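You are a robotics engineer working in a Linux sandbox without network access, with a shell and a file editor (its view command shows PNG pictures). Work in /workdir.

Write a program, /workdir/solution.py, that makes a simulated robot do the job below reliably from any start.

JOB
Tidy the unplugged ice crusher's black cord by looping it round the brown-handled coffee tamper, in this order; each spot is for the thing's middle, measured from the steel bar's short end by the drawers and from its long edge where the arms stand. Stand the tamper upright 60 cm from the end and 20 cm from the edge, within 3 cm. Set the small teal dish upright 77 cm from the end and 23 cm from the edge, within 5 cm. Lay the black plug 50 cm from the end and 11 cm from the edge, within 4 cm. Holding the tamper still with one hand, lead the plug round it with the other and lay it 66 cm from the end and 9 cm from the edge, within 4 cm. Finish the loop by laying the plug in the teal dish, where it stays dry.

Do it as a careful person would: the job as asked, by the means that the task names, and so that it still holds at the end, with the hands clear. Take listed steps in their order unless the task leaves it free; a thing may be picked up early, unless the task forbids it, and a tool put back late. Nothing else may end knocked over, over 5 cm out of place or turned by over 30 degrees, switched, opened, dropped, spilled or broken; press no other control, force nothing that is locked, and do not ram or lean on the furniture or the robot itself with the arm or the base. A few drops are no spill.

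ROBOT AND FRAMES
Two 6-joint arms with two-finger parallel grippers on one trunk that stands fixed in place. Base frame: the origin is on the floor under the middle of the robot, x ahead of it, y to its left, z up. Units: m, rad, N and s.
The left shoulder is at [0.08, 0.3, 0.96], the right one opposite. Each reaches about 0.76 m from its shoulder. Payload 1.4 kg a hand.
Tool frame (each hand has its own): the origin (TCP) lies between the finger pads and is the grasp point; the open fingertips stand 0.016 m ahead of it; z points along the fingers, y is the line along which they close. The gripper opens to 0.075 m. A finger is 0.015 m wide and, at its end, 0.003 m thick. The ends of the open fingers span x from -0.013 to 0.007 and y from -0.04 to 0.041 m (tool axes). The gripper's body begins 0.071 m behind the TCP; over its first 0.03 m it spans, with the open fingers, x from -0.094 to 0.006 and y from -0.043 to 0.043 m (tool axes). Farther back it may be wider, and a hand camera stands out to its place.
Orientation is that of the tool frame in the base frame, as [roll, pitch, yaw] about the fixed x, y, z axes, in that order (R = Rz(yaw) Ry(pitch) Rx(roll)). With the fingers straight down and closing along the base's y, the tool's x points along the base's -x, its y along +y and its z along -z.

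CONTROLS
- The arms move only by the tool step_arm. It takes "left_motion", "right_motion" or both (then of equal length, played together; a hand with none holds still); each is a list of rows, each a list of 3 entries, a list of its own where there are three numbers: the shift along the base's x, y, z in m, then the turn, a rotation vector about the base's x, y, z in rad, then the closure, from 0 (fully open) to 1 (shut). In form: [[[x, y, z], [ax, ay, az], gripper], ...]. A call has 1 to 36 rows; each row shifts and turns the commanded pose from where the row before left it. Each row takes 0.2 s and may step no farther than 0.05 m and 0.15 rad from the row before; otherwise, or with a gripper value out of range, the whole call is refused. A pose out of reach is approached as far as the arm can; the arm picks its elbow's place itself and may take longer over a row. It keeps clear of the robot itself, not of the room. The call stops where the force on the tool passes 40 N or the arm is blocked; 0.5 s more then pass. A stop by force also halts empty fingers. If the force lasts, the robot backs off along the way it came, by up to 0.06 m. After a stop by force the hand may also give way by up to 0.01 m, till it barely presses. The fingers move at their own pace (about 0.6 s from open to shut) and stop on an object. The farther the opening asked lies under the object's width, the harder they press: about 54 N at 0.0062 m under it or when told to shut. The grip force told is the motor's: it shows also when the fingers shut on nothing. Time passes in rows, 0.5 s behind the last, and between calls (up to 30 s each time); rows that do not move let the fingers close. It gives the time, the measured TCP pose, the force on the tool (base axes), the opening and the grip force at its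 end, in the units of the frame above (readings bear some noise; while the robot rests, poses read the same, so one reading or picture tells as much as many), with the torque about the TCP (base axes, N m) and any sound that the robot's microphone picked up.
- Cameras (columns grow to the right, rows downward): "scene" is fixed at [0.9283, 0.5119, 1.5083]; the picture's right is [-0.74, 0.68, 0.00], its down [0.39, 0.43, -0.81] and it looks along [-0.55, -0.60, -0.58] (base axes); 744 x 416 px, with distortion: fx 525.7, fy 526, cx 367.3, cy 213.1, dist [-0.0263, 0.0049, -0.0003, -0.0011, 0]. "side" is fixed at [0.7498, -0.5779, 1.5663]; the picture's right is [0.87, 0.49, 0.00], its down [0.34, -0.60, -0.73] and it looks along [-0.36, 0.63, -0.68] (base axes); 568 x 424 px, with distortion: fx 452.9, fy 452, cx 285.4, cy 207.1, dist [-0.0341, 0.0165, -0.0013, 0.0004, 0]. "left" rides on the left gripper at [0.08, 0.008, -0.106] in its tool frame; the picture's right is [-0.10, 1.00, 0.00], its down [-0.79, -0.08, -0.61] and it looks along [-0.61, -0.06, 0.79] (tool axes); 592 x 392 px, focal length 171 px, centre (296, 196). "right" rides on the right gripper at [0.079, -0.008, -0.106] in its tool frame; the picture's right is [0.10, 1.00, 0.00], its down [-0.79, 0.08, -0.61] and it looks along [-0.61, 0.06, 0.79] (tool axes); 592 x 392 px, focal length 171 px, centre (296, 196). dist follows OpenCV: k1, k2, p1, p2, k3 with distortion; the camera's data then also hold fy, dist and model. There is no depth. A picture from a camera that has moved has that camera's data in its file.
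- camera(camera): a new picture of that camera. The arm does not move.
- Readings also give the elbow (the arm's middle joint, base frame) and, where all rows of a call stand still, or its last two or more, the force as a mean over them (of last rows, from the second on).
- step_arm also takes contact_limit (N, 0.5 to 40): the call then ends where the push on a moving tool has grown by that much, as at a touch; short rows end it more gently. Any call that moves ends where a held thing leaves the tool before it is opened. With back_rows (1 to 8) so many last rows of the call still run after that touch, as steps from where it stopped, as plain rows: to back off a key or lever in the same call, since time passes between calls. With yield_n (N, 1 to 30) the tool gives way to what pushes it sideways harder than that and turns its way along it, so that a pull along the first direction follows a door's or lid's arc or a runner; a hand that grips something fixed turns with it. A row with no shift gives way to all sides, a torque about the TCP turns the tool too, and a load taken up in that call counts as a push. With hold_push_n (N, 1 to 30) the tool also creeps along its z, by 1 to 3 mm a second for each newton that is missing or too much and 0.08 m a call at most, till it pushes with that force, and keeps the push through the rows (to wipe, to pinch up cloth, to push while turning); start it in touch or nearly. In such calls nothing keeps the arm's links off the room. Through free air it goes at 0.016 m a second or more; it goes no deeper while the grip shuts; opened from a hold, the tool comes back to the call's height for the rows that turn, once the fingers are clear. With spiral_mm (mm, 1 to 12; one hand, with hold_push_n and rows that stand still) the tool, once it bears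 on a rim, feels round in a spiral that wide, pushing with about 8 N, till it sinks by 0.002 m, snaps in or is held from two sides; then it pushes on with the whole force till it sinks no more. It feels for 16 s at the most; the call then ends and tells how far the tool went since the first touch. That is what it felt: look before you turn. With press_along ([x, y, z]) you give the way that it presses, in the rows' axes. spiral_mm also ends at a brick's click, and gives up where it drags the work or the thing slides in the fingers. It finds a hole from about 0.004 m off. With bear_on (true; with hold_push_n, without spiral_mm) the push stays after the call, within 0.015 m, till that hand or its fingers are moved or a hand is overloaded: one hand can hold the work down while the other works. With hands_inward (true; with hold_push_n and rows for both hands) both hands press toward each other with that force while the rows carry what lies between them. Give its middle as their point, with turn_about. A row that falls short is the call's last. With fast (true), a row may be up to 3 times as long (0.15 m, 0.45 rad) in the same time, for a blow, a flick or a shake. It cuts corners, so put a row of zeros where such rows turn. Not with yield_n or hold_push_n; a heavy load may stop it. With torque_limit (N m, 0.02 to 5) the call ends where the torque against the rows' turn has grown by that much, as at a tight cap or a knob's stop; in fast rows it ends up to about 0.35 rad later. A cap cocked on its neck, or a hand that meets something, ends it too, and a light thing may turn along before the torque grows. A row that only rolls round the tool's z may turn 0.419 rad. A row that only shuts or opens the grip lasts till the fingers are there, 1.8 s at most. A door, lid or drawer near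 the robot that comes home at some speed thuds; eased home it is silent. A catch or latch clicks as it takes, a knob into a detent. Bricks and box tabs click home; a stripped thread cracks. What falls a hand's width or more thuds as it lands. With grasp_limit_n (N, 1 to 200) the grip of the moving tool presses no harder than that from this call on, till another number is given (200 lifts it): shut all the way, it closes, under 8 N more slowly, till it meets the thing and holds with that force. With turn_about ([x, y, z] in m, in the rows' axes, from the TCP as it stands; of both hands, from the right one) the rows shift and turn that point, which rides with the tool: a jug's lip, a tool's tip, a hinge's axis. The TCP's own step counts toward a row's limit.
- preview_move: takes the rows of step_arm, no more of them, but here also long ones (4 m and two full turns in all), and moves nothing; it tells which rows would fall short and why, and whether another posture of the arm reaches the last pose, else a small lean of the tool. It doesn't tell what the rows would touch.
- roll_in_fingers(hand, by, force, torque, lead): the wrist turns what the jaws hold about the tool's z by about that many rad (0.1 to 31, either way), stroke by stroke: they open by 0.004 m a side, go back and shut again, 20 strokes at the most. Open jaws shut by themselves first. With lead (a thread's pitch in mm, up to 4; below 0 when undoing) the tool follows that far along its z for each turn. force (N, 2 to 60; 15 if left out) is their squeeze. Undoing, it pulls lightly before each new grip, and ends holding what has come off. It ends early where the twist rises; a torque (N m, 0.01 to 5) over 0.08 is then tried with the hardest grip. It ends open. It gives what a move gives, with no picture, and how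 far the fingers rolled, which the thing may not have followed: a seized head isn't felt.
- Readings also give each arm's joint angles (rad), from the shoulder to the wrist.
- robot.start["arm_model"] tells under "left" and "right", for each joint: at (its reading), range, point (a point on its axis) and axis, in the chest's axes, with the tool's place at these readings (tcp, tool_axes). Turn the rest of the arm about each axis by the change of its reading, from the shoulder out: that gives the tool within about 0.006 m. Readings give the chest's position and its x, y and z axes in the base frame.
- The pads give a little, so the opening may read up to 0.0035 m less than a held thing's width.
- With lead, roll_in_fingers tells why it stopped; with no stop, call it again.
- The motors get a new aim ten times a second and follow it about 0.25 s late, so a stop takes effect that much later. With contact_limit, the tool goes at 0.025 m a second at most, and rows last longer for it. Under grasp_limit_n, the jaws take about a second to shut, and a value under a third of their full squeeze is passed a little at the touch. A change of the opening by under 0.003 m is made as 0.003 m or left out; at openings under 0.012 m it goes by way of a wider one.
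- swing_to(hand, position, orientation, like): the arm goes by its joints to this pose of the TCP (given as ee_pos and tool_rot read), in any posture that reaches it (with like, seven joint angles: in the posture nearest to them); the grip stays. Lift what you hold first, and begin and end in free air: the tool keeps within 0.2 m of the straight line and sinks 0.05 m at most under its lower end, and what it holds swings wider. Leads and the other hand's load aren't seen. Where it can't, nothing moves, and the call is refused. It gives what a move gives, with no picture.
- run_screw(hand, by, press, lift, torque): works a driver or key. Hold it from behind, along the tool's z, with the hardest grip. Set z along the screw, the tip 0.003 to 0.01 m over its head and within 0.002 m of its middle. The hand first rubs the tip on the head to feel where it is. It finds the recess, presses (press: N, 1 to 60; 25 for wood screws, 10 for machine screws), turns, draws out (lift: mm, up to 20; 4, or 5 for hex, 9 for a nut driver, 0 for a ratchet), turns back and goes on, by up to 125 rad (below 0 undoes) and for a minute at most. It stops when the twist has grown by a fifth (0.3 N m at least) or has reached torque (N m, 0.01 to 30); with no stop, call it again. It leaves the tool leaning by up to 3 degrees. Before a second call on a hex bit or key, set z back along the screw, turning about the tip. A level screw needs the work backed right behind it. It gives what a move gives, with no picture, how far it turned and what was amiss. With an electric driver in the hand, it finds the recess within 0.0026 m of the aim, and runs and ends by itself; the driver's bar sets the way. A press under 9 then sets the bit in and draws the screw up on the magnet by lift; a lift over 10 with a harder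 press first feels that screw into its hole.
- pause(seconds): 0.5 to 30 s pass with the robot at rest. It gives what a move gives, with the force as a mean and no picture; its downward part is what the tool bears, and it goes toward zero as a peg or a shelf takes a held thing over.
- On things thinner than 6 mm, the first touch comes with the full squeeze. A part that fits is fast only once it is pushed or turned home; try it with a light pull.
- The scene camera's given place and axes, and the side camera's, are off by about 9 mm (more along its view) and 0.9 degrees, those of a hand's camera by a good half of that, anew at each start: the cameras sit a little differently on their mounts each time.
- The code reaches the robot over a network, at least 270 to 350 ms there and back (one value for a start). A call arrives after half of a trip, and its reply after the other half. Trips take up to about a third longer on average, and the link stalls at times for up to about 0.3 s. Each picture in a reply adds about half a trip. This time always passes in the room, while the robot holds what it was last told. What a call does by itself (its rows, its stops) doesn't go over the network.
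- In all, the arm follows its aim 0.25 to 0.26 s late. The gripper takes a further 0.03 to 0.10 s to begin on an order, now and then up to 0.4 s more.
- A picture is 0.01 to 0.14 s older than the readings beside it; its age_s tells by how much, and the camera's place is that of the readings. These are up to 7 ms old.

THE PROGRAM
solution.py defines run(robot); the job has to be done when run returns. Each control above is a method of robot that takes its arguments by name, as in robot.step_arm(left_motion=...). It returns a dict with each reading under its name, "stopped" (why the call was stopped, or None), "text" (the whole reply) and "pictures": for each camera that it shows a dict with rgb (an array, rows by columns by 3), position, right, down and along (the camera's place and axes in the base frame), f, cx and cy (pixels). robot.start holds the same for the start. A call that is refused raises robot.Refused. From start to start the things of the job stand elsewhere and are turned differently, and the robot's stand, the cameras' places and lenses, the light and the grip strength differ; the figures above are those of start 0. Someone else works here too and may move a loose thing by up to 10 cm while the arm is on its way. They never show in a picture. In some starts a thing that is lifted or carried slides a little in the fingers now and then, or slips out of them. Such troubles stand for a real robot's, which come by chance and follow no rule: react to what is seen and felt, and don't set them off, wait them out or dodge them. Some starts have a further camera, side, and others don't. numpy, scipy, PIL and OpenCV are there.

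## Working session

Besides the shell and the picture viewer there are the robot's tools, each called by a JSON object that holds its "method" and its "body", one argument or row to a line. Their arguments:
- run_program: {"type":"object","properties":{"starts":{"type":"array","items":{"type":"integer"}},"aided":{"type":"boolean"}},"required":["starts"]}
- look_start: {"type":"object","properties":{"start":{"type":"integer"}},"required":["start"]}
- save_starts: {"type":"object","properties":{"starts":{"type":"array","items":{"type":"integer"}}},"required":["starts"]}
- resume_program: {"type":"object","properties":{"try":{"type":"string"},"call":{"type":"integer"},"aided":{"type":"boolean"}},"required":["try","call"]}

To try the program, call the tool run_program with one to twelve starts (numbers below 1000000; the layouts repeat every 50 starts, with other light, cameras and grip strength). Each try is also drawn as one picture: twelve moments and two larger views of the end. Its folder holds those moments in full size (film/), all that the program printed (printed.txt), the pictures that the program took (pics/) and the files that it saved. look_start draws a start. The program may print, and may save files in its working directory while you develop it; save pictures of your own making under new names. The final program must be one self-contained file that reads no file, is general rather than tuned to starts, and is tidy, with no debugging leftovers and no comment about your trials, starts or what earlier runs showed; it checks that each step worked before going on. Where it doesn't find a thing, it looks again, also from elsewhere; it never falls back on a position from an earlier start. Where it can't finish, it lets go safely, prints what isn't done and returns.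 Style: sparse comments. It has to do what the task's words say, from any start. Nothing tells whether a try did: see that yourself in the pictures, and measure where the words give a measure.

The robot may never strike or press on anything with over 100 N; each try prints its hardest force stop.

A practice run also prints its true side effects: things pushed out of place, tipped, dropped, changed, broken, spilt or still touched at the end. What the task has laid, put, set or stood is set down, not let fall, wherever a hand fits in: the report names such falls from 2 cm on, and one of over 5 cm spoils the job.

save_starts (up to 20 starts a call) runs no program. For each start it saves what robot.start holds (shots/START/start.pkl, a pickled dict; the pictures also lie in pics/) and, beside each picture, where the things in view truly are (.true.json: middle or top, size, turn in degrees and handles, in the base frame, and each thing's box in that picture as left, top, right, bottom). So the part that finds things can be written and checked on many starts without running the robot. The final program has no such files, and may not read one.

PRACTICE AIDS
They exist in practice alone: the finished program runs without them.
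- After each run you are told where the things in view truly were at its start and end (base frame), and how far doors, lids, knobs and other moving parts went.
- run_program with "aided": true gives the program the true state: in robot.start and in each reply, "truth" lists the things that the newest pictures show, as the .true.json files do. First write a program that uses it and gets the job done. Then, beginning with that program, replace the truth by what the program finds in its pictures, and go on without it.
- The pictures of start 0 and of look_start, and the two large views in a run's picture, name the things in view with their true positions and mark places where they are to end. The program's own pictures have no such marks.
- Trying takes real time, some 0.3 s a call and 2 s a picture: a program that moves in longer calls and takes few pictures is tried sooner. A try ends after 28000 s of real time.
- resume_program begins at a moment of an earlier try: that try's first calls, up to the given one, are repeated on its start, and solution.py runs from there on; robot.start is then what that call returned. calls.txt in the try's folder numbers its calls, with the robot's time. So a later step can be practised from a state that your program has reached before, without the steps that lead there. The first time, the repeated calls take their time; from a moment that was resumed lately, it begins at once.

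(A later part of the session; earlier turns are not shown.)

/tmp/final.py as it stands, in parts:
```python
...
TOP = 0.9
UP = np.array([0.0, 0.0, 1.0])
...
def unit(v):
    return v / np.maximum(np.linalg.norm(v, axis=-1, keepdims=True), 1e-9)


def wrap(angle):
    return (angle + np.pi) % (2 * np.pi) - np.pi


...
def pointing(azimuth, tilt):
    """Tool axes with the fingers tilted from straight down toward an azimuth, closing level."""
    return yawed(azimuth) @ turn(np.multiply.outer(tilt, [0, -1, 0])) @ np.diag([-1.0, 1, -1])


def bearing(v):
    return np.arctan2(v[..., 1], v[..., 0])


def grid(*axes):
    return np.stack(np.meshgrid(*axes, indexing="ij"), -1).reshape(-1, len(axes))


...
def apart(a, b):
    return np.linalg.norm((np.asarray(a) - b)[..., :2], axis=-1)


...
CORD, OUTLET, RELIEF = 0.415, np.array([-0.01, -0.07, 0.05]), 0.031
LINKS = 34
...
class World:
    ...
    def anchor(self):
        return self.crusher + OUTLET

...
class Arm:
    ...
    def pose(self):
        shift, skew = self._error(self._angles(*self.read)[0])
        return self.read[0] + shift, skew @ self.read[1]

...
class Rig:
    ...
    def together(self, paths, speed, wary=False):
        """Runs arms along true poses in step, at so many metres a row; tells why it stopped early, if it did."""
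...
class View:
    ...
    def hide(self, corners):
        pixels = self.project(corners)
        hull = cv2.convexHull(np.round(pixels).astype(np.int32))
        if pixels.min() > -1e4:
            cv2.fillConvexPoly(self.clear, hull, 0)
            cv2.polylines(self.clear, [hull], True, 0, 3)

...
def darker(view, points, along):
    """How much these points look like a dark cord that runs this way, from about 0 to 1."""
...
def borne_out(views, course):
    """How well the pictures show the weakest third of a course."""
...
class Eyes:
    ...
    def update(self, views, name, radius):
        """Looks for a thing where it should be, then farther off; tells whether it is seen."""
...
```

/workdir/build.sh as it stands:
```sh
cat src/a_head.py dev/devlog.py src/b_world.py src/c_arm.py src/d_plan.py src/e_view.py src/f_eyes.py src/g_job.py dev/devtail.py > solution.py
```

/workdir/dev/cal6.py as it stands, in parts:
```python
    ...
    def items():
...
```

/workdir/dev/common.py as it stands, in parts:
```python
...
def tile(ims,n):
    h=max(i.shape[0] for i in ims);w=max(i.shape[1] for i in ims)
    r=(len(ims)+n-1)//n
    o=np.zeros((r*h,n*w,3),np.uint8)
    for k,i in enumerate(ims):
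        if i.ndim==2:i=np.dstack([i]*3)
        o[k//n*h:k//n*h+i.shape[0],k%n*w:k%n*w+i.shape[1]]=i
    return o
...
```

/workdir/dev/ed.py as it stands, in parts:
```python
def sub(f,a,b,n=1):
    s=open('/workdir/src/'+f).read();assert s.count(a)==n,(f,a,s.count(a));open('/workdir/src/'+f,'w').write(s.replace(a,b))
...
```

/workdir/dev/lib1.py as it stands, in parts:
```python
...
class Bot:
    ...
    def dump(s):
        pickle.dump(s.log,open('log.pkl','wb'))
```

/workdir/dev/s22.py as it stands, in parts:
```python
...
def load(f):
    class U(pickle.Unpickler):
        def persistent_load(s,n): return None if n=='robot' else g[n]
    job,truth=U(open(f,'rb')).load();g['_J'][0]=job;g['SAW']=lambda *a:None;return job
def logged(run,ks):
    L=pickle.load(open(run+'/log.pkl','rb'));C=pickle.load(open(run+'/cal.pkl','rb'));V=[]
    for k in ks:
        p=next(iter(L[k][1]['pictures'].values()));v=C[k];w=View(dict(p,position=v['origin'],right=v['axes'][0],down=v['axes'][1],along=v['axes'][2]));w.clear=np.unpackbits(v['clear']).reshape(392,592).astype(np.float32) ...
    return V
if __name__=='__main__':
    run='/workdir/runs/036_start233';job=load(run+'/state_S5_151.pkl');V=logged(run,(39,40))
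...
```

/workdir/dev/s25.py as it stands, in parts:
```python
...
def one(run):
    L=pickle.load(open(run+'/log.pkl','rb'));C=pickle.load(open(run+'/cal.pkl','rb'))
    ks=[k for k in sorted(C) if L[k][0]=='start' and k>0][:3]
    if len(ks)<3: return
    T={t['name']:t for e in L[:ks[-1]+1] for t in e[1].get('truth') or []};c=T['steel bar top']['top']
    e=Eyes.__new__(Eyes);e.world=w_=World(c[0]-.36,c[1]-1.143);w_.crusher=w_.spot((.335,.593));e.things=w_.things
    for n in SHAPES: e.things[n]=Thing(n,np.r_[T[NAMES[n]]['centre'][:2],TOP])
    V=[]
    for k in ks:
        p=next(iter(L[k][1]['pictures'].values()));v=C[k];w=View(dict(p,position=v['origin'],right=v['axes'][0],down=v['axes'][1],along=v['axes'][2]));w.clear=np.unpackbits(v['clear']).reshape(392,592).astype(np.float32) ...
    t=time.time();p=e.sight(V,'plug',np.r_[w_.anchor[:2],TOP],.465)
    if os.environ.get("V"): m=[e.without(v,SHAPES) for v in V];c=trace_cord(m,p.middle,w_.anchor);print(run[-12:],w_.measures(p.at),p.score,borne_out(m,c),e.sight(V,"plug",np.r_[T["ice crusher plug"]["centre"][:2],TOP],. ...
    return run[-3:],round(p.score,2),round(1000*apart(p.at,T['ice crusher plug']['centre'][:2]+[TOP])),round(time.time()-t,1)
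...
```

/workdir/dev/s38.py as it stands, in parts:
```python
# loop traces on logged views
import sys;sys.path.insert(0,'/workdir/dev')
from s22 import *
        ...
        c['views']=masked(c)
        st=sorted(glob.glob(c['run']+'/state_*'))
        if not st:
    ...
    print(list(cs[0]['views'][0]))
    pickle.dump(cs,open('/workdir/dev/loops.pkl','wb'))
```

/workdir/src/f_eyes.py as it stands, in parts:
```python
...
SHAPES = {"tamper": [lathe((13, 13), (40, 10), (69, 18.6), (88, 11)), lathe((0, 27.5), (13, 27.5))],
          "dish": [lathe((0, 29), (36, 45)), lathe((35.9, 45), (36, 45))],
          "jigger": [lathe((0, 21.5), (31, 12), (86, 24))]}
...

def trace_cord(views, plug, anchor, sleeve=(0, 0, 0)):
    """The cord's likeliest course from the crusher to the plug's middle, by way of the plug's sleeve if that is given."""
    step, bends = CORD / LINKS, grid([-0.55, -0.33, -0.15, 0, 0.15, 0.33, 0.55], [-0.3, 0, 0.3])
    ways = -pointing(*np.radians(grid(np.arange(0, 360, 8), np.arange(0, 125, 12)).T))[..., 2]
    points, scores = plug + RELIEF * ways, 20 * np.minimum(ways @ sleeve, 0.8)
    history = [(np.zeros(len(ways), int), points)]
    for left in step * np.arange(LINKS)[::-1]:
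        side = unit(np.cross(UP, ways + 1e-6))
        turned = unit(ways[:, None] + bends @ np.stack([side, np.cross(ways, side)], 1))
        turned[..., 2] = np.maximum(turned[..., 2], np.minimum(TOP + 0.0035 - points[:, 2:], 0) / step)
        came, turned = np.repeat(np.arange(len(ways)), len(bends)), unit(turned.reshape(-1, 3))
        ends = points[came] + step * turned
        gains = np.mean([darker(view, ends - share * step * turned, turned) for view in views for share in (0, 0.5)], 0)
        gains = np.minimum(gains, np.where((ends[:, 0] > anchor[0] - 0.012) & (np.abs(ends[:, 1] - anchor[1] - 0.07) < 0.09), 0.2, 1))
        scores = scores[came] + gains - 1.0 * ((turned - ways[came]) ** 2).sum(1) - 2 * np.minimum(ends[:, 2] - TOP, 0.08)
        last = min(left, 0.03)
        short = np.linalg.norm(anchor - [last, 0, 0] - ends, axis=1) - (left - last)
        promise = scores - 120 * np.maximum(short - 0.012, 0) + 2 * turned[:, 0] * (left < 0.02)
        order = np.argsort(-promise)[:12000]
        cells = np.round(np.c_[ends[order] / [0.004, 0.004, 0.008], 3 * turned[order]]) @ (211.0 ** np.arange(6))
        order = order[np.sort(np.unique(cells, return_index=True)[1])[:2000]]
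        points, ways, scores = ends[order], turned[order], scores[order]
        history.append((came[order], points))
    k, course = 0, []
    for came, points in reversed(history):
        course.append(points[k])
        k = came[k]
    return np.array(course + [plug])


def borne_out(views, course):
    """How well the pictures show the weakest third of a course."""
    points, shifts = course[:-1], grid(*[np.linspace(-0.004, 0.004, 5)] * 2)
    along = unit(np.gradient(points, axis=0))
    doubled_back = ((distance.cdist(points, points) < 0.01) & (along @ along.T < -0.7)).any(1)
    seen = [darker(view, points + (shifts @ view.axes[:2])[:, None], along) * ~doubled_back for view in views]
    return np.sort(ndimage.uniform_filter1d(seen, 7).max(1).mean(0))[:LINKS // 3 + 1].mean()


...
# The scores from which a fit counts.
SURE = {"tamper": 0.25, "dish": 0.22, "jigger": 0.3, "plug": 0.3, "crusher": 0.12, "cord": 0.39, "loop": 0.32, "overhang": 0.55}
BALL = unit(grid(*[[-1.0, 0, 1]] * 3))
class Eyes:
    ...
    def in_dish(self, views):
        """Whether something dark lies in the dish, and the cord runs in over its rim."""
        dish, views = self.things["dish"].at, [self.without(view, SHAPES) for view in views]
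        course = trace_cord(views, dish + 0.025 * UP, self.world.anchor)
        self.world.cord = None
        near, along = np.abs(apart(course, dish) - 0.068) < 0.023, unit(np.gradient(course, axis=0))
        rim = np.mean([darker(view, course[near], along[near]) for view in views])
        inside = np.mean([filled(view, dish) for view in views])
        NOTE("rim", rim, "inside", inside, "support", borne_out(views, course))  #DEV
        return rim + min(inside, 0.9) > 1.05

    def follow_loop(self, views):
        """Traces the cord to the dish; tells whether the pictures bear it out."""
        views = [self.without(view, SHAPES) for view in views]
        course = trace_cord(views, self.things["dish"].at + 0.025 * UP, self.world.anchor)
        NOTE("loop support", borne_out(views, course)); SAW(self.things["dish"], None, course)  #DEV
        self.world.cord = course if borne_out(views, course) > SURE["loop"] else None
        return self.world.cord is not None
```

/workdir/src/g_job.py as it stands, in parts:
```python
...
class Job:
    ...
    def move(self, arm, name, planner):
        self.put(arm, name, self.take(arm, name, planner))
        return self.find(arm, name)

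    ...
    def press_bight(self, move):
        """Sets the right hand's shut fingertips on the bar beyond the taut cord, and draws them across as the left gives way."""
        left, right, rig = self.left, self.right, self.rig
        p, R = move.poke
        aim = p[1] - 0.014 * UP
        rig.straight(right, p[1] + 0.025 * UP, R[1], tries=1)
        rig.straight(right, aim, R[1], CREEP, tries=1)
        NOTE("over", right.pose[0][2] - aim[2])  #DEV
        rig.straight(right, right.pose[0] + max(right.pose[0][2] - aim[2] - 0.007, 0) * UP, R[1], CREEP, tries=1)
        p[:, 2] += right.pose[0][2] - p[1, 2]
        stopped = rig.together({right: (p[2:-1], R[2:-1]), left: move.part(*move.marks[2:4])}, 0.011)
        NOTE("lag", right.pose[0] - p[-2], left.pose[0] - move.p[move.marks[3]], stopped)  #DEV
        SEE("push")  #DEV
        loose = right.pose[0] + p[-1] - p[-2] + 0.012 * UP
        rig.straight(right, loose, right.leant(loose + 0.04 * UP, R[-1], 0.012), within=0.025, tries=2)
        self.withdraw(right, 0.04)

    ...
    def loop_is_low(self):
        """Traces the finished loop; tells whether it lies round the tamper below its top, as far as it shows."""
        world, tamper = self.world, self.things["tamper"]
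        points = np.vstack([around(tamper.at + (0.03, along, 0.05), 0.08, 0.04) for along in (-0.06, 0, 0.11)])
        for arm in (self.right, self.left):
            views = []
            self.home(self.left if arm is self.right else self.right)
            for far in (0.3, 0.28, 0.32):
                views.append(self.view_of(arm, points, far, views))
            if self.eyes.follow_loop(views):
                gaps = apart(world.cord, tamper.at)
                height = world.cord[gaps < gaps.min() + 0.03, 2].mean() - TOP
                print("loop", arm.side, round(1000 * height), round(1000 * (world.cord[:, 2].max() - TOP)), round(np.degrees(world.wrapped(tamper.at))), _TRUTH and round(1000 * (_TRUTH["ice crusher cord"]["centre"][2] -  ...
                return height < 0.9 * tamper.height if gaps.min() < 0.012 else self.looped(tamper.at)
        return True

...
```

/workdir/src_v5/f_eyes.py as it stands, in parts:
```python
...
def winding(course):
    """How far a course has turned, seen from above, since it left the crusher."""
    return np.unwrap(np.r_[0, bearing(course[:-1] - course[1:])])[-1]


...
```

```bash
cd /workdir && cat > dev/s39.py <<'EOF'
import sys;sys.path.insert(0,'/workdir/dev')
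from s22 import *
from multiprocessing import Pool
cs=pickle.load(open('/workdir/dev/loops.pkl','rb'))
for c in cs:
    V=[]
    for d in c['views']:
        v=View.__new__(View);v.__dict__.update(d);V.append(v)
    c['views']=V
def trace(views, plug, anchor, sleeve=(0,0,0), vert=(-0.3,0,0.3), high=2, rev=False, stiff=1.0, beam=2000, relief=RELIEF):
    step, bends = CORD / LINKS, grid([-0.55, -0.33, -0.15, 0, 0.15, 0.33, 0.55], vert)
    ways = -pointing(*np.radians(grid(np.arange(0, 360, 8), np.arange(0, 125, 12)).T))[..., 2]
    points, scores = plug + relief * ways, 20 * np.minimum(ways @ sleeve, 0.8)
    if rev:
        g=grid(np.linspace(-.008,.008,5),np.linspace(-.012,.012,7),np.linspace(-.006,.006,3));w=unit(grid([-1],[-.4,0,.4],[-.4,0,.4]))
        points=np.repeat(anchor+g,len(w),0);ways=np.tile(w,(len(g),1));scores=np.zeros(len(ways))
    history = [(np.zeros(len(ways), int), points)]
    for left in step * np.arange(LINKS)[::-1]:
        side = unit(np.cross(UP, ways + 1e-6))
        turned = unit(ways[:, None] + bends @ np.stack([side, np.cross(ways, side)], 1))
        turned[..., 2] = np.maximum(turned[..., 2], np.minimum(TOP + 0.0035 - points[:, 2:], 0) / step)
        came, turned = np.repeat(np.arange(len(ways)), len(bends)), unit(turned.reshape(-1, 3))
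        ends = points[came] + step * turned
        gains = np.mean([darker(view, ends - share * step * turned, turned) for view in views for share in (0, 0.5)], 0)
        gains = np.minimum(gains, np.where((ends[:, 0] > anchor[0] - 0.012) & (np.abs(ends[:, 1] - anchor[1] - 0.07) < 0.09), 0.2, 1))
        scores = scores[came] + gains - stiff * ((turned - ways[came]) ** 2).sum(1) - high * np.minimum(ends[:, 2] - TOP, 0.08)
        last = min(left, 0.03)
        if rev:
            promise = scores - 120*np.maximum(np.linalg.norm(ends-plug,axis=1)-left-relief-.012,0)
        else:
            short = np.linalg.norm(anchor - [last, 0, 0] - ends, axis=1) - (left - last)
            promise = scores - 120 * np.maximum(short - 0.012, 0) + 2 * turned[:, 0] * (left < 0.02)
        order = np.argsort(-promise)[:6*beam]
        cells = np.round(np.c_[ends[order] / [0.004, 0.004, 0.008], 3 * turned[order]]) @ (211.0 ** np.arange(6))
        order = order[np.sort(np.unique(cells, return_index=True)[1])[:beam]]
        points, ways, scores = ends[order], turned[order], scores[order]
        history.append((came[order], points))
    k, course = 0, []
    for came, points in reversed(history):
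        course.append(points[k])
        k = came[k]
    return np.array((course[::-1] if rev else course) + [plug])
V5=(-.55,-.25,0,.25,.55)
VAR={'base':{},'v5':dict(vert=V5),'v5h0':dict(vert=V5,high=.5,stiff=.6),'rev':dict(rev=True),'rev5':dict(rev=True,vert=V5,high=.5,stiff=.6)}
def one(i):
    c=cs[i];out={}
    for n,kw in VAR.items():
        co=trace(c['views'],c['dish']+.025*UP,c['anchor'],**kw);out[n]=(co,borne_out(c['views'],co))
    return out
def desc(c,co,s):
    gaps=apart(co,c['tamper']);h=co[gaps<gaps.min()+.03,2].mean()-TOP;w=-wrap(np.diff(bearing(co-c['tamper']))).sum()
    e='  ' if c['true'] is None else '%2d'%(1000*np.linalg.norm(co[:-1].mean(0)-c['true']))
    return '%.2f %3d%s %s'%(s,1000*h,'+' if w>0 else '-',e)
if __name__=='__main__':
    with Pool(2) as p: R=p.map(one,range(len(cs)))
    pickle.dump(R,open('/tmp/R39.pkl','wb'));print(list(VAR))
    for i,(c,r) in enumerate(zip(cs,R)): print(i,c['run'][14:17],c['run'][-3:],c['k'],' | '.join(desc(c,*r[n]) for n in VAR))
    print([np.mean([r[n][1] for r in R]).round(3) for n in VAR])
EOF
time OMP_NUM_THREADS=1 python3 dev/s39.py
```

```text
['base', 'v5', 'v5h0', 'rev', 'rev5']
0 047 262 66 0.40 109-  7 | 0.36 111- 10 | 0.40 112-  7 | 0.39 108-  3 | 0.45 107- 10
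1 047 262 75 0.40 109-  7 | 0.43 114- 11 | 0.40 109-  5 | 0.39 112-  6 | 0.46 109-  6
2 047 262 84 0.40 111-  9 | 0.41 111-  7 | 0.43 114- 11 | 0.37 113-  4 | 0.42 114-  9
3 047 266 85 0.37  99-  5 | 0.36 100-  8 | 0.35 100-  8 | 0.23  26- 118 | 0.25  25- 86
4 047 266 94 0.39  97-  8 | 0.39  97-  8 | 0.40 100- 12 | 0.23  28- 110 | 0.24  37- 121
5 047 266 103 0.40  94-  6 | 0.39  96-  6 | 0.39  94-  6 | 0.41  97-  8 | 0.40  93-  4
6 047 279 68 0.39  50+ 11 | 0.39  62+  6 | 0.38  60+  3 | 0.37  54+ 11 | 0.39  55+ 11
7 047 281 63 0.44  55+  3 | 0.48  52+  4 | 0.47  51+  4 | 0.44  52+  8 | 0.51  51+  2
8 048 262 6 0.39 104-  9 | 0.42 113- 10 | 0.41 114- 11 | 0.42 112- 11 | 0.42 106-  8
9 048 262 14 0.43  78-  6 | 0.48  81-  5 | 0.46  80-  4 | 0.26  19- 65 | 0.28  59- 48
10 048 262 30 0.40 114-  5 | 0.39 117-  9 | 0.42 119-  2 | 0.26  27- 88 | 0.42 118-  4
11 048 262 38 0.39  96- 13 | 0.39  99+ 14 | 0.40 100+ 13 | 0.38  89- 11 | 0.42  89- 11
12 050 262 6 0.39 106- 10 | 0.39 108-  9 | 0.41 111- 11 | 0.36 105-  5 | 0.42 106- 11
13 050 262 15 0.35  52- 95 | 0.17  46- 96 | 0.39  78+ 20 | 0.27  45- 102 | 0.37  60- 77
14 050 262 18 0.36  73+ 18 | 0.37  75+ 15 | 0.31  73+ 10 | 0.36  72+  4 | 0.38  73+ 13
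15 051 266 6 0.36 101- 11 | 0.34 103- 11 | 0.32  93-  6 | 0.15  33- 128 | 0.17  34- 121
16 051 266 15 0.29  70+  6 | 0.30  69+  6 | 0.32  70+  7 | 0.01  38- 135 | 0.30  35- 107
17 051 266 18 0.21  65+  8 | 0.27  67+  8 | 0.27  67+  8 | 0.21  30- 120 | 0.14  30- 119
18 052 255 185 0.45   8+ 12 | 0.44   8+ 11 | 0.43   9+ 11 | 0.46   6+  7 | 0.47  16+  7
19 052 304 112 0.40  99+  7 | 0.40  97+  3 | 0.39  97+  3 | 0.27   3- 72 | 0.24  33- 96
20 052 304 129 0.39  89+  5 | 0.40  89+  8 | 0.37  87+  3 | 0.23  26- 84 | 0.26  38- 96
21 052 304 138 0.30  90+  9 | 0.28  92+  8 | 0.28  93+  9 | 0.30  14+ 41 | 0.32  56- 22
22 052 304 141 0.48  90+  4 | 0.48  90+  6 | 0.47  91+  6 | 0.50  91+  5 | 0.52  88+  6
23 052 304 150 0.28  11+ 32 | 0.28  74+  5 | 0.31  75+  7 | 0.27  44+ 29 | 0.30  72+  5
24 052 305 105 0.42 101-  7 | 0.43 100-  6 | 0.42 103-  8 | 0.26  27- 105 | 0.45 102-  6
25 052 305 114 0.31  13+ 55 | 0.29  11+ 55 | 0.40  71- 12 | 0.37  70- 19 | 0.41  68- 23
26 052 305 117 0.36  89+  7 | 0.35  88+  4 | 0.34  89+  5 | 0.20  33- 89 | 0.23  28- 97
27 052 305 126 0.31   6- 62 | 0.31   8- 62 | 0.37 104-  6 | 0.25  31- 110 | 0.39  76- 45
28 052 305 129 0.37 107-  1 | 0.41 107-  2 | 0.38 108-  2 | 0.28  31- 133 | 0.38  78- 65
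29 052 305 149 0.26   1+ 56 | 0.26   4+ 54 | 0.36  78+  1 | 0.38   3+ 57 | 0.39  64+ 14
30 052 305 152 0.33  75+  6 | 0.33  77+  3 | 0.38  76+  4 | 0.26  25- 121 | 0.24  32- 90
31 052 312 62 0.40 109-  2 | 0.44 102-  4 | 0.45  97-  5 | 0.21  34- 83 | 0.42 111-  3
32 052 312 71 0.31  35+ 28 | 0.30  33+ 20 | 0.33  62+  3 | 0.18  28- 112 | 0.35  33- 104
33 052 312 74 0.28  73+ 29 | 0.37  72+ 23 | 0.34  72+ 23 | 0.31  52- 66 | 0.31  50- 63
34 052 327 85 0.48  40+  9 | 0.51  42+ 13 | 0.48  47+  3 | 0.48  42+ 16 | 0.49  41+ 12
35 052 329 71 0.37 104- 12 | 0.41  99- 23 | 0.39 100- 15 | 0.42 101-  4 | 0.43  99-  3
36 052 329 80 0.33  34- 16 | 0.34  27- 16 | 0.34  64+ 11 | 0.14  26- 126 | 0.23  71- 69
37 052 329 88 0.33  27- 16 | 0.33  33+ 15 | 0.35  66+ 10 | 0.13  26- 126 | 0.22  75- 69
38 052 329 96 0.34  35-  9 | 0.36  43+ 13 | 0.36  44+  7 | 0.34  37-  7 | 0.38  56+  2
39 052 346 212 0.42  31+  8 | 0.40  18+ 11 | 0.40  21+  9 | 0.43  21+  8 | 0.43  17+  8
40 053 303 77 0.58  17+  7 | 0.59  15+  9 | 0.56  16+  6 | 0.60  18+  6 | 0.59  20+  6
41 053 346 113 0.34  38- 37 | 0.34  39+ 38 | 0.34  39+ 37 | 0.35  28- 49 | 0.35  44+ 37
42 053 351 65 0.58   7+  4 | 0.57   7+  4 | 0.57   7+  4 | 0.58   8+  7 | 0.20  33- 98
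43 053 355 76 0.28  94+ 15 | 0.52  89+  2 | 0.54  87+  1 | 0.45  92+  8 | 0.56  89+  4
44 053 355 79 0.30  84- 14 | 0.40  88+  7 | 0.38  88+ 12 | 0.24  24- 101 | 0.42  26- 65
45 053 358 66 0.41   3+ 35 | 0.43   3+ 35 | 0.45  57+  4 | 0.42   4+ 35 | 0.46  57+  7
46 053 362 68 0.28  88- 75 | 0.28  97- 72 | 0.37 111- 45 | 0.37 106- 11 | 0.38 109-  9
47 053 362 71 0.05  33- 101 | 0.11  33- 101 | 0.33  98+ 16 | 0.23  30- 85 | 0.26  42- 78
[np.float64(0.365), np.float64(0.377), np.float64(0.392), np.float64(0.322), np.float64(0.365)]
real	6m52.799s
user	11m55.023s
sys	1m30.668s
```

```bash
cd /workdir && cat > dev/s40.py <<'EOF'
# general traces: old and supple variants on logged inspect views
import sys;sys.path.insert(0,'/workdir/dev')
from s22 import *
import glob,re
src=open('/workdir/dev/s39.py').read();exec(src[src.index('def trace('):src.index('VAR=')])
from multiprocessing import Pool
def cases():
    out=[]
    for run in sorted(glob.glob('/workdir/runs/05[23]*')+glob.glob('/workdir/runs/041*')):
        C=pickle.load(open(run+'/cal.pkl','rb'));L=pickle.load(open(run+'/log.pkl','rb'));an=load(sorted(glob.glob(run+'/state_*'))[0]).world.anchor;n=0
        for k,v in C.items():
            for s in v['saw']:
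                if s['name']=='plug' and s['course'] is not None and k-1 in C:
                    last=lambda n:[t['at'] for kk in sorted(C) if kk<=k for t in C[kk]['saw'] if t['name']==n and t['score']>.25][-1:]
                    tr={t['name']:np.array(t['centre']) for e in L[k-1:k+2] for t in e[1].get('truth') or [] if 'centre' in t}
                    if 'ice crusher cord' not in tr or np.linalg.norm(tr.get('ice crusher plug',9)-s['middle'])>.02: continue
                    n+=1
                    if n<=(5 if '/05' in run else 2): out.append(dict(run=run,k=k,tag=L[k][0],anchor=an,things={n:last(n) for n in SHAPES},middle=s['middle'],axes=s['axes'],true=tr['ice crusher cord'],ks=[j for j in(k-2,k-1,k) if j in C and L[j][0]==L[k][0] and C[j]['origin'][2]>1.1 and set(L[j][1]['pictures'])==set(L[k][1]['pictures'])][-2:]))
    return [c for c in out if len(c['ks'])==2]
VAR={'base':{},'v5h0':dict(vert=V5,high=.5,stiff=.6),'v5h1':dict(vert=V5,high=1.2,stiff=.7)}
def one(c):
    V=logged(c['run'],c['ks'])
    for v in V:
        for n,ats in c['things'].items():
            for at in ats:
                for part in sum(SHAPES[n],[]): v.hide(part+at)
    out=[]
    for n,kw in VAR.items():
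        co=trace(V,c['middle'],c['anchor'],-c['axes'][:,1],**kw);out.append((borne_out(V,co),np.degrees(winding(co)),1000*np.linalg.norm(co[:-1].mean(0)-c['true'])))
    return out
if __name__=='__main__':
    cs=cases();print(len(cs),flush=True)
    with Pool(1) as p: R=p.map(one,cs)
    for c,r in zip(cs,R):
        if np.ptp([x[1] for x in r])>90 or max(x[2] for x in r)>20: print(c['run'][14:17],c['run'][-3:],c['k'],c['tag'],' | '.join('%.2f %4d %2d'%x for x in r))
    R=np.array(R);print(R[:,:,0].mean(0),np.median(R[:,:,2],0),(R[:,:,2]>20).sum(0),((R[:,:,2]>20)&(R[:,:,0]>.39)).sum(0),((R[:,:,2]<20)&(R[:,:,0]>.39)).sum(0))
EOF
cat > /tmp/e2.py <<'EOF'
import sys; sys.path.insert(0,'/workdir/dev')
from ed import *
sub('f_eyes.py',"def trace_cord(views, plug, anchor, sleeve=(0, 0, 0)):","def trace_cord(views, plug, anchor, sleeve=(0, 0, 0), arched=False):")
sub('f_eyes.py','''    step, bends = CORD / LINKS, grid([-0.55, -0.33, -0.15, 0, 0.15, 0.33, 0.55], [-0.3, 0, 0.3])
''','''    rises, stiffness, weight = ([-0.55, -0.25, 0, 0.25, 0.55], 0.6, 0.5) if arched else ([-0.3, 0, 0.3], 1.0, 2.0)
    step, bends = CORD / LINKS, grid([-0.55, -0.33, -0.15, 0, 0.15, 0.33, 0.55], rises)
''')
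sub('f_eyes.py',"gains - 1.0 * ((turned - ways[came]) ** 2).sum(1) - 2 * np.minimum","gains - stiffness * ((turned - ways[came]) ** 2).sum(1) - weight * np.minimum")
sub('f_eyes.py','''self.things["dish"].at + 0.025 * UP, self.world.anchor)''','''self.things["dish"].at + 0.025 * UP, self.world.anchor, arched=True)''')
sub('f_eyes.py','"loop": 0.32','"loop": 0.29')
sub('f_eyes.py',"return rim + min(inside, 0.9) > 1.05","return inside > 0.66 and rim + min(inside, 0.9) > 1.05")
sub('g_job.py',"        stopped = rig.together({right: (p[2:-1], R[2:-1]), left: move.part(*move.marks[2:4])}, 0.011)","        rig.together({right: (p[2:-1], R[2:-1]), left: move.part(*move.marks[2:4])}, 0.011)")
sub('g_job.py',"left.pose[0] - move.p[move.marks[3]], stopped)  #DEV","left.pose[0] - move.p[move.marks[3]])  #DEV")
EOF
python3 /tmp/e2.py && sh build.sh && rm dev/loops.pkl; (OMP_NUM_THREADS=1 nice python3 dev/s40.py > /tmp/s40.txt 2>&1 &) ; sleep 45; cat /tmp/s40.txt; df -h /workdir | tail -1
```

```text
68
/dev/vda        252G   26G   56G  31% /
```

{"method": "run_program", "body": {
  "starts": [356,357,359,361,364,365,368,369,370,371],
  "aided": true
}}

```text
start 356: the program ran to its end; ended at 538 s after 281 calls; force stops 0; side effects: none; picture: runs/054_start356/film.png
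truly, at the start (base frame, m): coffee tamper middle [0.487, -0.057, 0.944], turned -152.0 degrees; steel bar top top [0.73, 0.45, 0.9], turned -90.0 degrees; olive dish middle [0.623, 0.24, 0.918], turned -18.0 degrees; ice crusher plug middle [0.543, -0.351, 0.921], turned -62.0 degrees; copper jigger middle [0.45, -0.4, 0.943], turned 90.0 degrees; ice crusher cord middle [0.534, -0.242, 0.911]; spoon drawer middle [0.573, -0.4, 0.722], slid to 0.0 (shut 0.0, open 0.46); juice carton middle [0.462, 0.328, 0.596], turned -89.0 degrees; juice carton middle [0.465, 0.238, 0.596], turned -92.0 degrees; juice carton middle [0.462, 0.121, 0.596], turned -93.0 degrees; ice maker flap middle [0.341, 0.665, 0.671], turned to -0.0 degrees (shut 0.0, open 95.0); juice cupboard door middle [0.36, 0.139, 0.474], turned to 0.0 degrees (shut 0.0, open 105.0)
truly, at the end (base frame, m): coffee tamper middle [0.559, -0.094, 0.944], turned -151.0 degrees; steel bar top top [0.73, 0.45, 0.9], turned -90.0 degrees; olive dish middle [0.581, 0.083, 0.918], turned -25.0 degrees; ice crusher plug middle [0.581, 0.084, 0.926], turned -121.0 degrees; copper jigger middle [0.45, -0.4, 0.943], turned 90.0 degrees; ice crusher cord middle [0.57, -0.1, 0.916]; teaspoon middle [0.442, -0.275, 0.692], turned -78.0 degrees
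truly, parts that move: spoon drawer slides from 0 (shut) to 460 (open) mm: 0 at the start, 0 to 0 on the way, 0 at the end; ice maker flap turns from 0 (shut) to 95 (open) degrees: -0 at the start, -0 to -0 on the way, -0 at the end; juice cupboard door turns from 0 (shut) to 105 (open) degrees: 0 at the start, 0 to 0 on the way, 0 at the end; ice crusher hopper drawer slides from 0 (shut) to 170 (open) mm: 0 at the start, 0 to 0 on the way, 0 at the end; ice crusher switch turns from 0 (shut) to 44 (open) degrees: -0 at the start, -0 to -0 on the way, -0 at the end; napkin drawer slides from 0 (shut) to 460 (open) mm: 0 at the start, 0 to 0 on the way, 0 at the end
start [184 340] th 205 true [188 342  21]
hand0 [ 27 789] th -24 true [ 26 791  18]
bend [ 62 607] th -82 true [ 64 608  21]
arch [218 590] 32
loop right 6 43 246 16
S3 [110 493] th -68 true [111 494  21]
S4 [ 91 667] th -84 true [ 88 666  20]
S5 [227 777] th -110 true [226 777  26] tamper [204 599] dish [226 776]

start 357: the program ran to its end; ended at 450 s after 246 calls; force stops 0; side effects: none; picture: runs/054_start357/film.png
truly, at the start (base frame, m): coffee tamper middle [0.481, -0.041, 0.944], turned 29.0 degrees; steel bar top top [0.73, 0.4, 0.9], turned -90.0 degrees; olive dish middle [0.603, 0.257, 0.918], turned 42.0 degrees; ice crusher plug middle [0.6, -0.27, 0.921], turned 125.0 degrees; copper jigger middle [0.45, -0.45, 0.943], turned 90.0 degrees; spoon drawer middle [0.573, -0.45, 0.722], slid to 0.0 (shut 0.0, open 0.46); ice crusher cord middle [0.634, -0.154, 0.913]; ice maker flap middle [0.341, 0.615, 0.671], turned to -0.0 degrees (shut 0.0, open 95.0)
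truly, at the end (base frame, m): coffee tamper middle [0.55, -0.149, 0.944], turned 26.0 degrees; steel bar top top [0.73, 0.4, 0.9], turned -90.0 degrees; olive dish middle [0.573, 0.03, 0.918], turned 45.0 degrees; ice crusher plug middle [0.568, 0.03, 0.925], turned -52.0 degrees; copper jigger middle [0.45, -0.45, 0.943], turned 90.0 degrees; ice crusher cord middle [0.556, -0.139, 0.938]; teaspoon middle [0.442, -0.325, 0.692], turned -78.0 degrees
truly, parts that move: spoon drawer slides from 0 (shut) to 460 (open) mm: 0 at the start, 0 to 0 on the way, 0 at the end; ice maker flap turns from 0 (shut) to 95 (open) degrees: -0 at the start, -0 to -0 on the way, -0 at the end; ice crusher hopper drawer slides from 0 (shut) to 170 (open) mm: 0 at the start, 0 to 0 on the way, 0 at the end; ice crusher switch turns from 0 (shut) to 44 (open) degrees: -0 at the start, -0 to -0 on the way, -0 at the end; napkin drawer slides from 0 (shut) to 460 (open) mm: 0 at the start, 0 to 0 on the way, 0 at the end
start [248 476] th 33 true [245 473  21]
hand0 [ 94 731] th -60 true [ 92 723  21]
bend [ 76 602] th -73 true [ 74 598  20]
arch [203 609] 68
loop right 18 69 248 38
S3 [111 496] th -56 true [110 491  20]
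S4 [ 75 664] th -76 true [ 70 655  19]
S5 [226 781] th -116 true [213 773  25] tamper [195 594] dish [218 773]

start 359: the program ran to its end; ended at 484 s after 249 calls; force stops 0; side effects: none; picture: runs/054_start359/film.png
truly, at the start (base frame, m): coffee tamper middle [0.464, 0.089, 0.944], turned 176.0 degrees; steel bar top top [0.73, 0.45, 0.9], turned -90.0 degrees; olive dish middle [0.41, 0.3, 0.918], turned 99.0 degrees; ice crusher plug middle [0.515, -0.277, 0.921], turned -179.0 degrees; copper jigger middle [0.45, -0.4, 0.943], turned 90.0 degrees; ice crusher cord middle [0.562, -0.123, 0.915]; spoon drawer middle [0.573, -0.4, 0.722], slid to 0.0 (shut 0.0, open 0.46); juice carton middle [0.465, 0.238, 0.596], turned -92.0 degrees; ice maker flap middle [0.341, 0.665, 0.671], turned to -0.0 degrees (shut 0.0, open 95.0); juice cupboard door middle [0.36, 0.139, 0.474], turned to 0.0 degrees (shut 0.0, open 105.0)
truly, at the end (base frame, m): coffee tamper middle [0.557, -0.091, 0.944], turned -176.0 degrees; steel bar top top [0.73, 0.45, 0.9], turned -90.0 degrees; olive dish middle [0.583, 0.09, 0.918], turned 99.0 degrees; ice crusher plug middle [0.581, 0.089, 0.924], turned -39.0 degrees; copper jigger middle [0.45, -0.4, 0.943], turned 90.0 degrees; ice crusher cord middle [0.563, -0.078, 0.932]; teaspoon middle [0.442, -0.275, 0.692], turned -78.0 degrees
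truly, parts that move: spoon drawer slides from 0 (shut) to 460 (open) mm: 0 at the start, 0 to 0 on the way, 0 at the end; ice maker flap turns from 0 (shut) to 95 (open) degrees: -0 at the start, -0 to -0 on the way, -0 at the end; juice cupboard door turns from 0 (shut) to 105 (open) degrees: 0 at the start, 0 to 0 on the way, 0 at the end; ice crusher hopper drawer slides from 0 (shut) to 170 (open) mm: 0 at the start, 0 to 0 on the way, 0 at the end
start [161 412] th 91 true [160 416  21]
hand0 [ 57 762] th -23 true [ 50 755  21]
bend [ 82 609] th -59 true [ 80 614  19]
arch [211 614] 60
loop right 13 54 244 32
S3 [113 496] th -42 true [113 503  19]
S4 [ 72 660] th -67 true [ 71 664  18]
S5 [231 782] th -117 true [226 782  24] tamper [202 602] dish [228 783]

start 361: the program ran to its end; ended at 526 s after 269 calls; force stops 0; side effects: none; picture: runs/054_start361/film.png
truly, at the start (base frame, m): coffee tamper middle [0.462, 0.013, 0.944], turned -62.0 degrees; steel bar top top [0.73, 0.45, 0.9], turned -90.0 degrees; olive dish middle [0.431, 0.234, 0.918], turned 160.0 degrees; ice crusher plug middle [0.549, -0.175, 0.921], turned 104.0 degrees; copper jigger middle [0.45, -0.4, 0.943], turned 90.0 degrees; spoon drawer middle [0.573, -0.4, 0.722], slid to 0.0 (shut 0.0, open 0.46); ice crusher cord middle [0.631, -0.086, 0.913]; juice cupboard door middle [0.36, 0.139, 0.474], turned to 0.0 degrees (shut 0.0, open 105.0)
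truly, at the end (base frame, m): coffee tamper middle [0.559, -0.091, 0.944], turned -53.0 degrees; steel bar top top [0.73, 0.45, 0.9], turned -90.0 degrees; olive dish middle [0.585, 0.094, 0.918], turned 166.0 degrees; ice crusher plug middle [0.581, 0.103, 0.926], turned -74.0 degrees; copper jigger middle [0.45, -0.4, 0.943], turned 90.0 degrees; ice crusher cord middle [0.562, -0.075, 0.934]; teaspoon middle [0.442, -0.275, 0.692], turned -78.0 degrees
truly, parts that move: spoon drawer slides from 0 (shut) to 460 (open) mm: 0 at the start, 0 to 0 on the way, 0 at the end; juice cupboard door turns from 0 (shut) to 105 (open) degrees: 0 at the start, 0 to 0 on the way, 0 at the end; ice crusher hopper drawer slides from 0 (shut) to 170 (open) mm: 0 at the start, 0 to 0 on the way, 0 at the end
start [195 513] th 15 true [194 518  21]
carry d pose is now the measured one
hand0 [ 94 728] th -62 true [ 93 733  21]
bend [ 84 596] th -58 true [ 84 602  26]
arch [206 616] 68
loop right 18 59 245 34
S3 [122 496] th -47 true [122 502  26]
S4 [ 88 660] th -72 true [ 86 665  23]
S5 [227 782] th -120 true [226 796  26] tamper [204 602] dish [230 787]

start 364: the program ran to its end; ended at 514 s after 265 calls; force stops 0; side effects: none; picture: runs/054_start364/film.png
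truly, at the start (base frame, m): coffee tamper middle [0.537, 0.003, 0.944], turned -141.0 degrees; steel bar top top [0.78, 0.45, 0.9], turned -90.0 degrees; olive dish middle [0.46, 0.186, 0.918], turned -173.0 degrees; ice crusher plug middle [0.598, -0.339, 0.921], turned -114.0 degrees; copper jigger middle [0.5, -0.4, 0.943], turned 90.0 degrees; teaspoon middle [0.492, -0.275, 0.692], turned -78.0 degrees; ice crusher cord middle [0.585, -0.192, 0.915]; spoon drawer middle [0.623, -0.4, 0.722], slid to 0.0 (shut 0.0, open 0.46); ice maker flap middle [0.391, 0.665, 0.671], turned to -0.0 degrees (shut 0.0, open 95.0)
truly, at the end (base frame, m): coffee tamper middle [0.598, -0.089, 0.944], turned -131.0 degrees; steel bar top top [0.78, 0.45, 0.9], turned -90.0 degrees; olive dish middle [0.623, 0.086, 0.918], turned -174.0 degrees; ice crusher plug middle [0.622, 0.081, 0.925], turned -34.0 degrees; copper jigger middle [0.5, -0.4, 0.943], turned 90.0 degrees; ice crusher cord middle [0.602, -0.092, 0.919]
truly, parts that move: spoon drawer slides from 0 (shut) to 460 (open) mm: 0 at the start, 0 to 0 on the way, 0 at the end; ice maker flap turns from 0 (shut) to 95 (open) degrees: -0 at the start, -0 to -0 on the way, -0 at the end; ice crusher hopper drawer slides from 0 (shut) to 170 (open) mm: 0 at the start, 0 to 0 on the way, 0 at the end; napkin drawer slides from 0 (shut) to 460 (open) mm: 0 at the start, 0 to 0 on the way, 0 at the end
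start [195 349] th 153 true [193 354  21]
hand0 [ 59 755] th -11 true [ 54 763  19]
bend [ 53 622] th -86 true [ 48 628  16]
arch [211 594] 42
loop right 7 43 241 19
S3 [ 95 522] th -73 true [ 93 526  16]
S4 [ 82 670] th -87 true [ 77 675  21]
S5 [227 774] th -105 true [217 774  25] tamper [193 604] dish [218 779]

start 365: the program ran to its end; ended at 457 s after 243 calls; force stops 0; side effects: none; picture: runs/054_start365/film.png
truly, at the start (base frame, m): coffee tamper middle [0.454, -0.013, 0.944], turned 99.0 degrees; steel bar top top [0.78, 0.4, 0.9], turned -90.0 degrees; olive dish middle [0.664, 0.172, 0.918], turned 95.0 degrees; ice crusher plug middle [0.494, -0.329, 0.921], turned 33.0 degrees; copper jigger middle [0.5, -0.45, 0.943], turned 90.0 degrees; ice crusher cord middle [0.648, -0.334, 0.916]; juice carton middle [0.512, 0.278, 0.596], turned -89.0 degrees; juice carton middle [0.515, 0.188, 0.596], turned -92.0 degrees; spoon drawer middle [0.623, -0.45, 0.722], slid to 0.0 (shut 0.0, open 0.46); ice maker flap middle [0.391, 0.615, 0.671], turned to -0.0 degrees (shut 0.0, open 95.0); juice carton middle [0.512, 0.071, 0.596], turned -93.0 degrees
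truly, at the end (base frame, m): coffee tamper middle [0.611, -0.147, 0.944], turned 100.0 degrees; steel bar top top [0.78, 0.4, 0.9], turned -90.0 degrees; olive dish middle [0.636, 0.039, 0.918], turned 99.0 degrees; ice crusher plug middle [0.639, 0.042, 0.925], turned -16.0 degrees; copper jigger middle [0.5, -0.45, 0.943], turned 90.0 degrees; ice crusher cord middle [0.611, -0.136, 0.92]; lid middle [0.512, 0.278, 0.711], turned -89.0 degrees
truly, parts that move: spoon drawer slides from 0 (shut) to 460 (open) mm: 0 at the start, 0 to 0 on the way, 0 at the end; ice maker flap turns from 0 (shut) to 95 (open) degrees: -0 at the start, -0 to -0 on the way, -0 at the end; ice crusher hopper drawer slides from 0 (shut) to 170 (open) mm: 0 at the start, 0 to 0 on the way, 0 at the end
start [ 92 413] th -55 true [ 89 414  21]
hand0 [ 95 713] th -78 true [ 95 713  21]
bend [104 572] th -89 true [102 575  21]
arch [217 607] 48
loop right 6 43 247 20
S3 [111 498] th -71 true [112 498  21]
S4 [ 72 657] th -66 true [ 72 656  21]
S5 [229 784] th -95 true [234 785  25] tamper [206 596] dish [231 782]

start 368: the program ran to its end; ended at 554 s after 244 calls; force stops 0; side effects: none; picture: runs/054_start368/film.png
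truly, at the start (base frame, m): coffee tamper middle [0.551, 0.117, 0.944], turned -170.0 degrees; steel bar top top [0.73, 0.45, 0.9], turned -90.0 degrees; olive dish middle [0.533, 0.315, 0.918], turned -118.0 degrees; ice crusher plug middle [0.632, -0.307, 0.921], turned -138.0 degrees; copper jigger middle [0.45, -0.4, 0.943], turned 90.0 degrees; ice crusher cord middle [0.58, -0.163, 0.915]; spoon drawer middle [0.573, -0.4, 0.722], slid to 0.0 (shut 0.0, open 0.46); juice carton middle [0.462, 0.328, 0.596], turned -89.0 degrees; juice carton middle [0.465, 0.238, 0.596], turned -92.0 degrees; juice carton middle [0.462, 0.121, 0.596], turned -93.0 degrees; ice maker flap middle [0.341, 0.665, 0.671], turned to -0.0 degrees (shut 0.0, open 95.0); juice cupboard door middle [0.36, 0.139, 0.474], turned to 0.0 degrees (shut 0.0, open 105.0)
truly, at the end (base frame, m): coffee tamper middle [0.567, -0.086, 0.944], turned -169.0 degrees; steel bar top top [0.73, 0.45, 0.9], turned -90.0 degrees; olive dish middle [0.588, 0.094, 0.918], turned -115.0 degrees; ice crusher plug middle [0.378, -0.156, 0.925], turned -117.0 degrees; copper jigger middle [0.45, -0.401, 0.943], turned 89.0 degrees; ice crusher cord middle [0.547, -0.211, 0.926]; teaspoon middle [0.442, -0.275, 0.692], turned -78.0 degrees
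truly, parts that move: spoon drawer slides from 0 (shut) to 460 (open) mm: 0 at the start, 0 to 0 on the way, 0 at the end; ice maker flap turns from 0 (shut) to 95 (open) degrees: -0 at the start, -0 to -0 on the way, -0 at the end; juice cupboard door turns from 0 (shut) to 105 (open) degrees: 0 at the start, 0 to 0 on the way, 0 at the end; ice crusher hopper drawer slides from 0 (shut) to 170 (open) mm: 0 at the start, 0 to 0 on the way, 0 at the end; napkin drawer slides from 0 (shut) to 460 (open) mm: 0 at the start, 0 to 0 on the way, 0 at the end
start [282 379] th 123 true [277 386  21]
carry d pose is now the measured one
hand0 [280 381] th 135 true [285 386  21]
hand1 [ 70 745] th -27 true [ 68 748  19]
bend [ 78 573] th -48 true [ 90 583  18]
carry d pose is now the measured one
Stopped: the plug is not to be seen where it can be taken
start [320 620] th 9 true [ 23 537  25]
Stopped: the plug could not be laid on its first spot
Stopped: the plug was not found
Not done: lay the plug on its first spot; lead it round the tamper; lay it in the dish

start 369: the program ran to its end; ended at 553 s after 279 calls; force stops 0; side effects: none; picture: runs/054_start369/film.png
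truly, at the start (base frame, m): coffee tamper middle [0.457, 0.027, 0.944], turned 82.0 degrees; steel bar top top [0.78, 0.5, 0.9], turned -90.0 degrees; olive dish middle [0.624, 0.262, 0.918], turned 57.0 degrees; ice crusher plug middle [0.515, -0.242, 0.921], turned -110.0 degrees; copper jigger middle [0.5, -0.35, 0.943], turned 90.0 degrees; teaspoon middle [0.492, -0.225, 0.692], turned -78.0 degrees; ice crusher cord middle [0.56, -0.117, 0.914]; spoon drawer middle [0.623, -0.35, 0.722], slid to 0.0 (shut 0.0, open 0.46); juice carton middle [0.515, 0.288, 0.596], turned -92.0 degrees; juice carton middle [0.512, 0.378, 0.596], turned -89.0 degrees; juice cupboard door middle [0.41, 0.189, 0.474], turned to 0.0 degrees (shut 0.0, open 105.0)
truly, at the end (base frame, m): coffee tamper middle [0.613, -0.043, 0.944], turned 81.0 degrees; steel bar top top [0.78, 0.5, 0.9], turned -90.0 degrees; olive dish middle [0.628, 0.134, 0.918], turned 53.0 degrees; ice crusher plug middle [0.623, 0.127, 0.925], turned -42.0 degrees; copper jigger middle [0.5, -0.35, 0.943], turned 90.0 degrees; lid middle [0.515, 0.288, 0.711], turned -92.0 degrees
truly, parts that move: spoon drawer slides from 0 (shut) to 460 (open) mm: 0 at the start, 0 to 0 on the way, 0 at the end; juice cupboard door turns from 0 (shut) to 105 (open) degrees: 0 at the start, 0 to 0 on the way, 0 at the end; ice crusher hopper drawer slides from 0 (shut) to 170 (open) mm: 0 at the start, 0 to 0 on the way, 0 at the end; ice crusher switch turns from 0 (shut) to 44 (open) degrees: -0 at the start, -0 to -0 on the way, -0 at the end; napkin drawer slides from 0 (shut) to 460 (open) mm: 0 at the start, 0 to 0 on the way, 0 at the end
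start [111 396] th 159 true [110 401  21]
carry d pose is now the measured one
hand0 [ 75 424] th 142 true [ 70 431  21]
hand1 [ 52 748] th -47 true [ 50 754  16]
bend [ 87 604] th -98 true [ 88 609  16]
arch [203 596] 48
loop right 11 40 235 22
S3 [105 510] th -85 true [107 515  16]
S4 [ 92 680] th -97 true [ 89 680  21]
S5 [226 779] th -114 true [218 770  25] tamper [208 600] dish [223 777]

start 370: the program ran to its end; ended at 529 s after 282 calls; force stops 0; side effects: none; picture: runs/054_start370/film.png
truly, at the start (base frame, m): coffee tamper middle [0.502, -0.124, 0.944], turned 15.0 degrees; steel bar top top [0.78, 0.4, 0.9], turned -90.0 degrees; olive dish middle [0.583, 0.275, 0.918], turned 88.0 degrees; ice crusher plug middle [0.642, -0.34, 0.921], turned -46.0 degrees; copper jigger middle [0.5, -0.45, 0.943], turned 90.0 degrees; ice crusher cord middle [0.599, -0.274, 0.913]; spoon drawer middle [0.623, -0.45, 0.722], slid to 0.0 (shut 0.0, open 0.46); ice maker flap middle [0.391, 0.615, 0.671], turned to -0.0 degrees (shut 0.0, open 95.0)
truly, at the end (base frame, m): coffee tamper middle [0.606, -0.145, 0.944], turned 7.0 degrees; steel bar top top [0.78, 0.4, 0.9], turned -90.0 degrees; olive dish middle [0.638, 0.035, 0.918], turned 98.0 degrees; ice crusher plug middle [0.633, 0.028, 0.925], turned -20.0 degrees; copper jigger middle [0.5, -0.45, 0.943], turned 90.0 degrees; ice crusher cord middle [0.612, -0.148, 0.927]; lid middle [0.512, 0.278, 0.711], turned -89.0 degrees
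truly, parts that move: spoon drawer slides from 0 (shut) to 460 (open) mm: 0 at the start, 0 to 0 on the way, 0 at the end; ice maker flap turns from 0 (shut) to 95 (open) degrees: -0 at the start, -0 to -0 on the way, -0 at the end; ice crusher hopper drawer slides from 0 (shut) to 170 (open) mm: 0 at the start, 0 to 0 on the way, 0 at the end; ice crusher switch turns from 0 (shut) to 44 (open) degrees: -0 at the start, -0 to -0 on the way, -0 at the end
start [238 400] th 223 true [237 403  21]
hand0 [ 40 506] th 116 true [ 38 509  21]
hand1 [ 49 748] th -33 true [ 51 755  21]
bend [ 48 600] th -54 true [ 48 605  18]
arch [207 601] 42
loop right 21 39 248 27
S3 [105 497] th -39 true [106 501  18]
S4 [ 96 668] th -69 true [ 92 669  19]
S5 [242 777] th -115 true [228 771  25] tamper [201 598] dish [233 778]

start 371: the program ran to its end; ended at 467 s after 247 calls; force stops 0; side effects: none; picture: runs/054_start371/film.png
truly, at the start (base frame, m): coffee tamper middle [0.491, 0.039, 0.944], turned -160.0 degrees; steel bar top top [0.78, 0.5, 0.9], turned -90.0 degrees; olive dish middle [0.577, 0.276, 0.918], turned 76.0 degrees; ice crusher plug middle [0.654, -0.349, 0.919], turned 22.0 degrees; copper jigger middle [0.5, -0.35, 0.943], turned 90.0 degrees; spoon drawer middle [0.623, -0.35, 0.722], slid to 0.0 (shut 0.0, open 0.46); juice carton middle [0.515, 0.288, 0.596], turned -92.0 degrees; juice carton middle [0.512, 0.378, 0.596], turned -89.0 degrees; juice carton middle [0.512, 0.171, 0.596], turned -93.0 degrees; ice crusher cord middle [0.723, -0.273, 0.91]; juice cupboard door middle [0.41, 0.189, 0.474], turned to 0.0 degrees (shut 0.0, open 105.0)
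truly, at the end (base frame, m): coffee tamper middle [0.6, -0.049, 0.944], turned 168.0 degrees; steel bar top top [0.78, 0.5, 0.9], turned -90.0 degrees; olive dish middle [0.626, 0.143, 0.918], turned 69.0 degrees; ice crusher plug middle [0.621, 0.138, 0.927], turned -54.0 degrees; copper jigger middle [0.5, -0.35, 0.943], turned 90.0 degrees; lid middle [0.515, 0.288, 0.711], turned -92.0 degrees; ice crusher cord middle [0.605, -0.035, 0.935]
truly, parts that move: spoon drawer slides from 0 (shut) to 460 (open) mm: 0 at the start, 0 to 0 on the way, 0 at the end; juice cupboard door turns from 0 (shut) to 105 (open) degrees: 0 at the start, 0 to 0 on the way, 0 at the end; ice crusher hopper drawer slides from 0 (shut) to 170 (open) mm: 0 at the start, 0 to 0 on the way, 0 at the end; napkin drawer slides from 0 (shut) to 460 (open) mm: 0 at the start, 0 to 0 on the way, 0 at the end
start [248 294] th -68 true [249 294  19]
hand0 [ 68 735] th -70 true [ 65 738  19]
bend [ 77 575] th -95 true [ 77 577  19]
arch [210 597] 30
loop right 25 67 246 35
S3 [100 488] th -84 true [102 490  19]
S4 [ 72 653] th -94 true [ 68 657  19]
S5 [226 781] th -109 true [216 781  27] tamper [195 594] dish [221 786]
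```

```bash
cat /tmp/s40.txt
```

```text
68
041 242 6 start 0.27   -4  7 | 0.28  -19 27 | 0.28  -19  5
041 248 6 start 0.23  -44 28 | 0.23  -60 19 | 0.31  -44 39
052 304 6 start 0.25  -51 83 | 0.42  308  7 | 0.40  308  7
052 304 7 start 0.25  -51 84 | 0.41  308 10 | 0.39  308 10
052 304 8 start 0.26  -68 72 | 0.50  291 10 | 0.49  -68  9
052 304 9 start 0.25  -60 70 | 0.37  299 15 | 0.27  299 14
052 329 43 S3 0.46  -43 62 | 0.50  -36  6 | 0.50  -36  6
053 346 32 hand2 0.55  228 19 | 0.54    0 18 | 0.52    0 18
053 358 6 start 0.54  131 11 | 0.37  131 26 | 0.40  131 23
[0.54343984 0.55669093 0.55436826] [8.82572479 9.06359539 7.83599187] [6 2 2] [1 0 1] [58 63 63]
```

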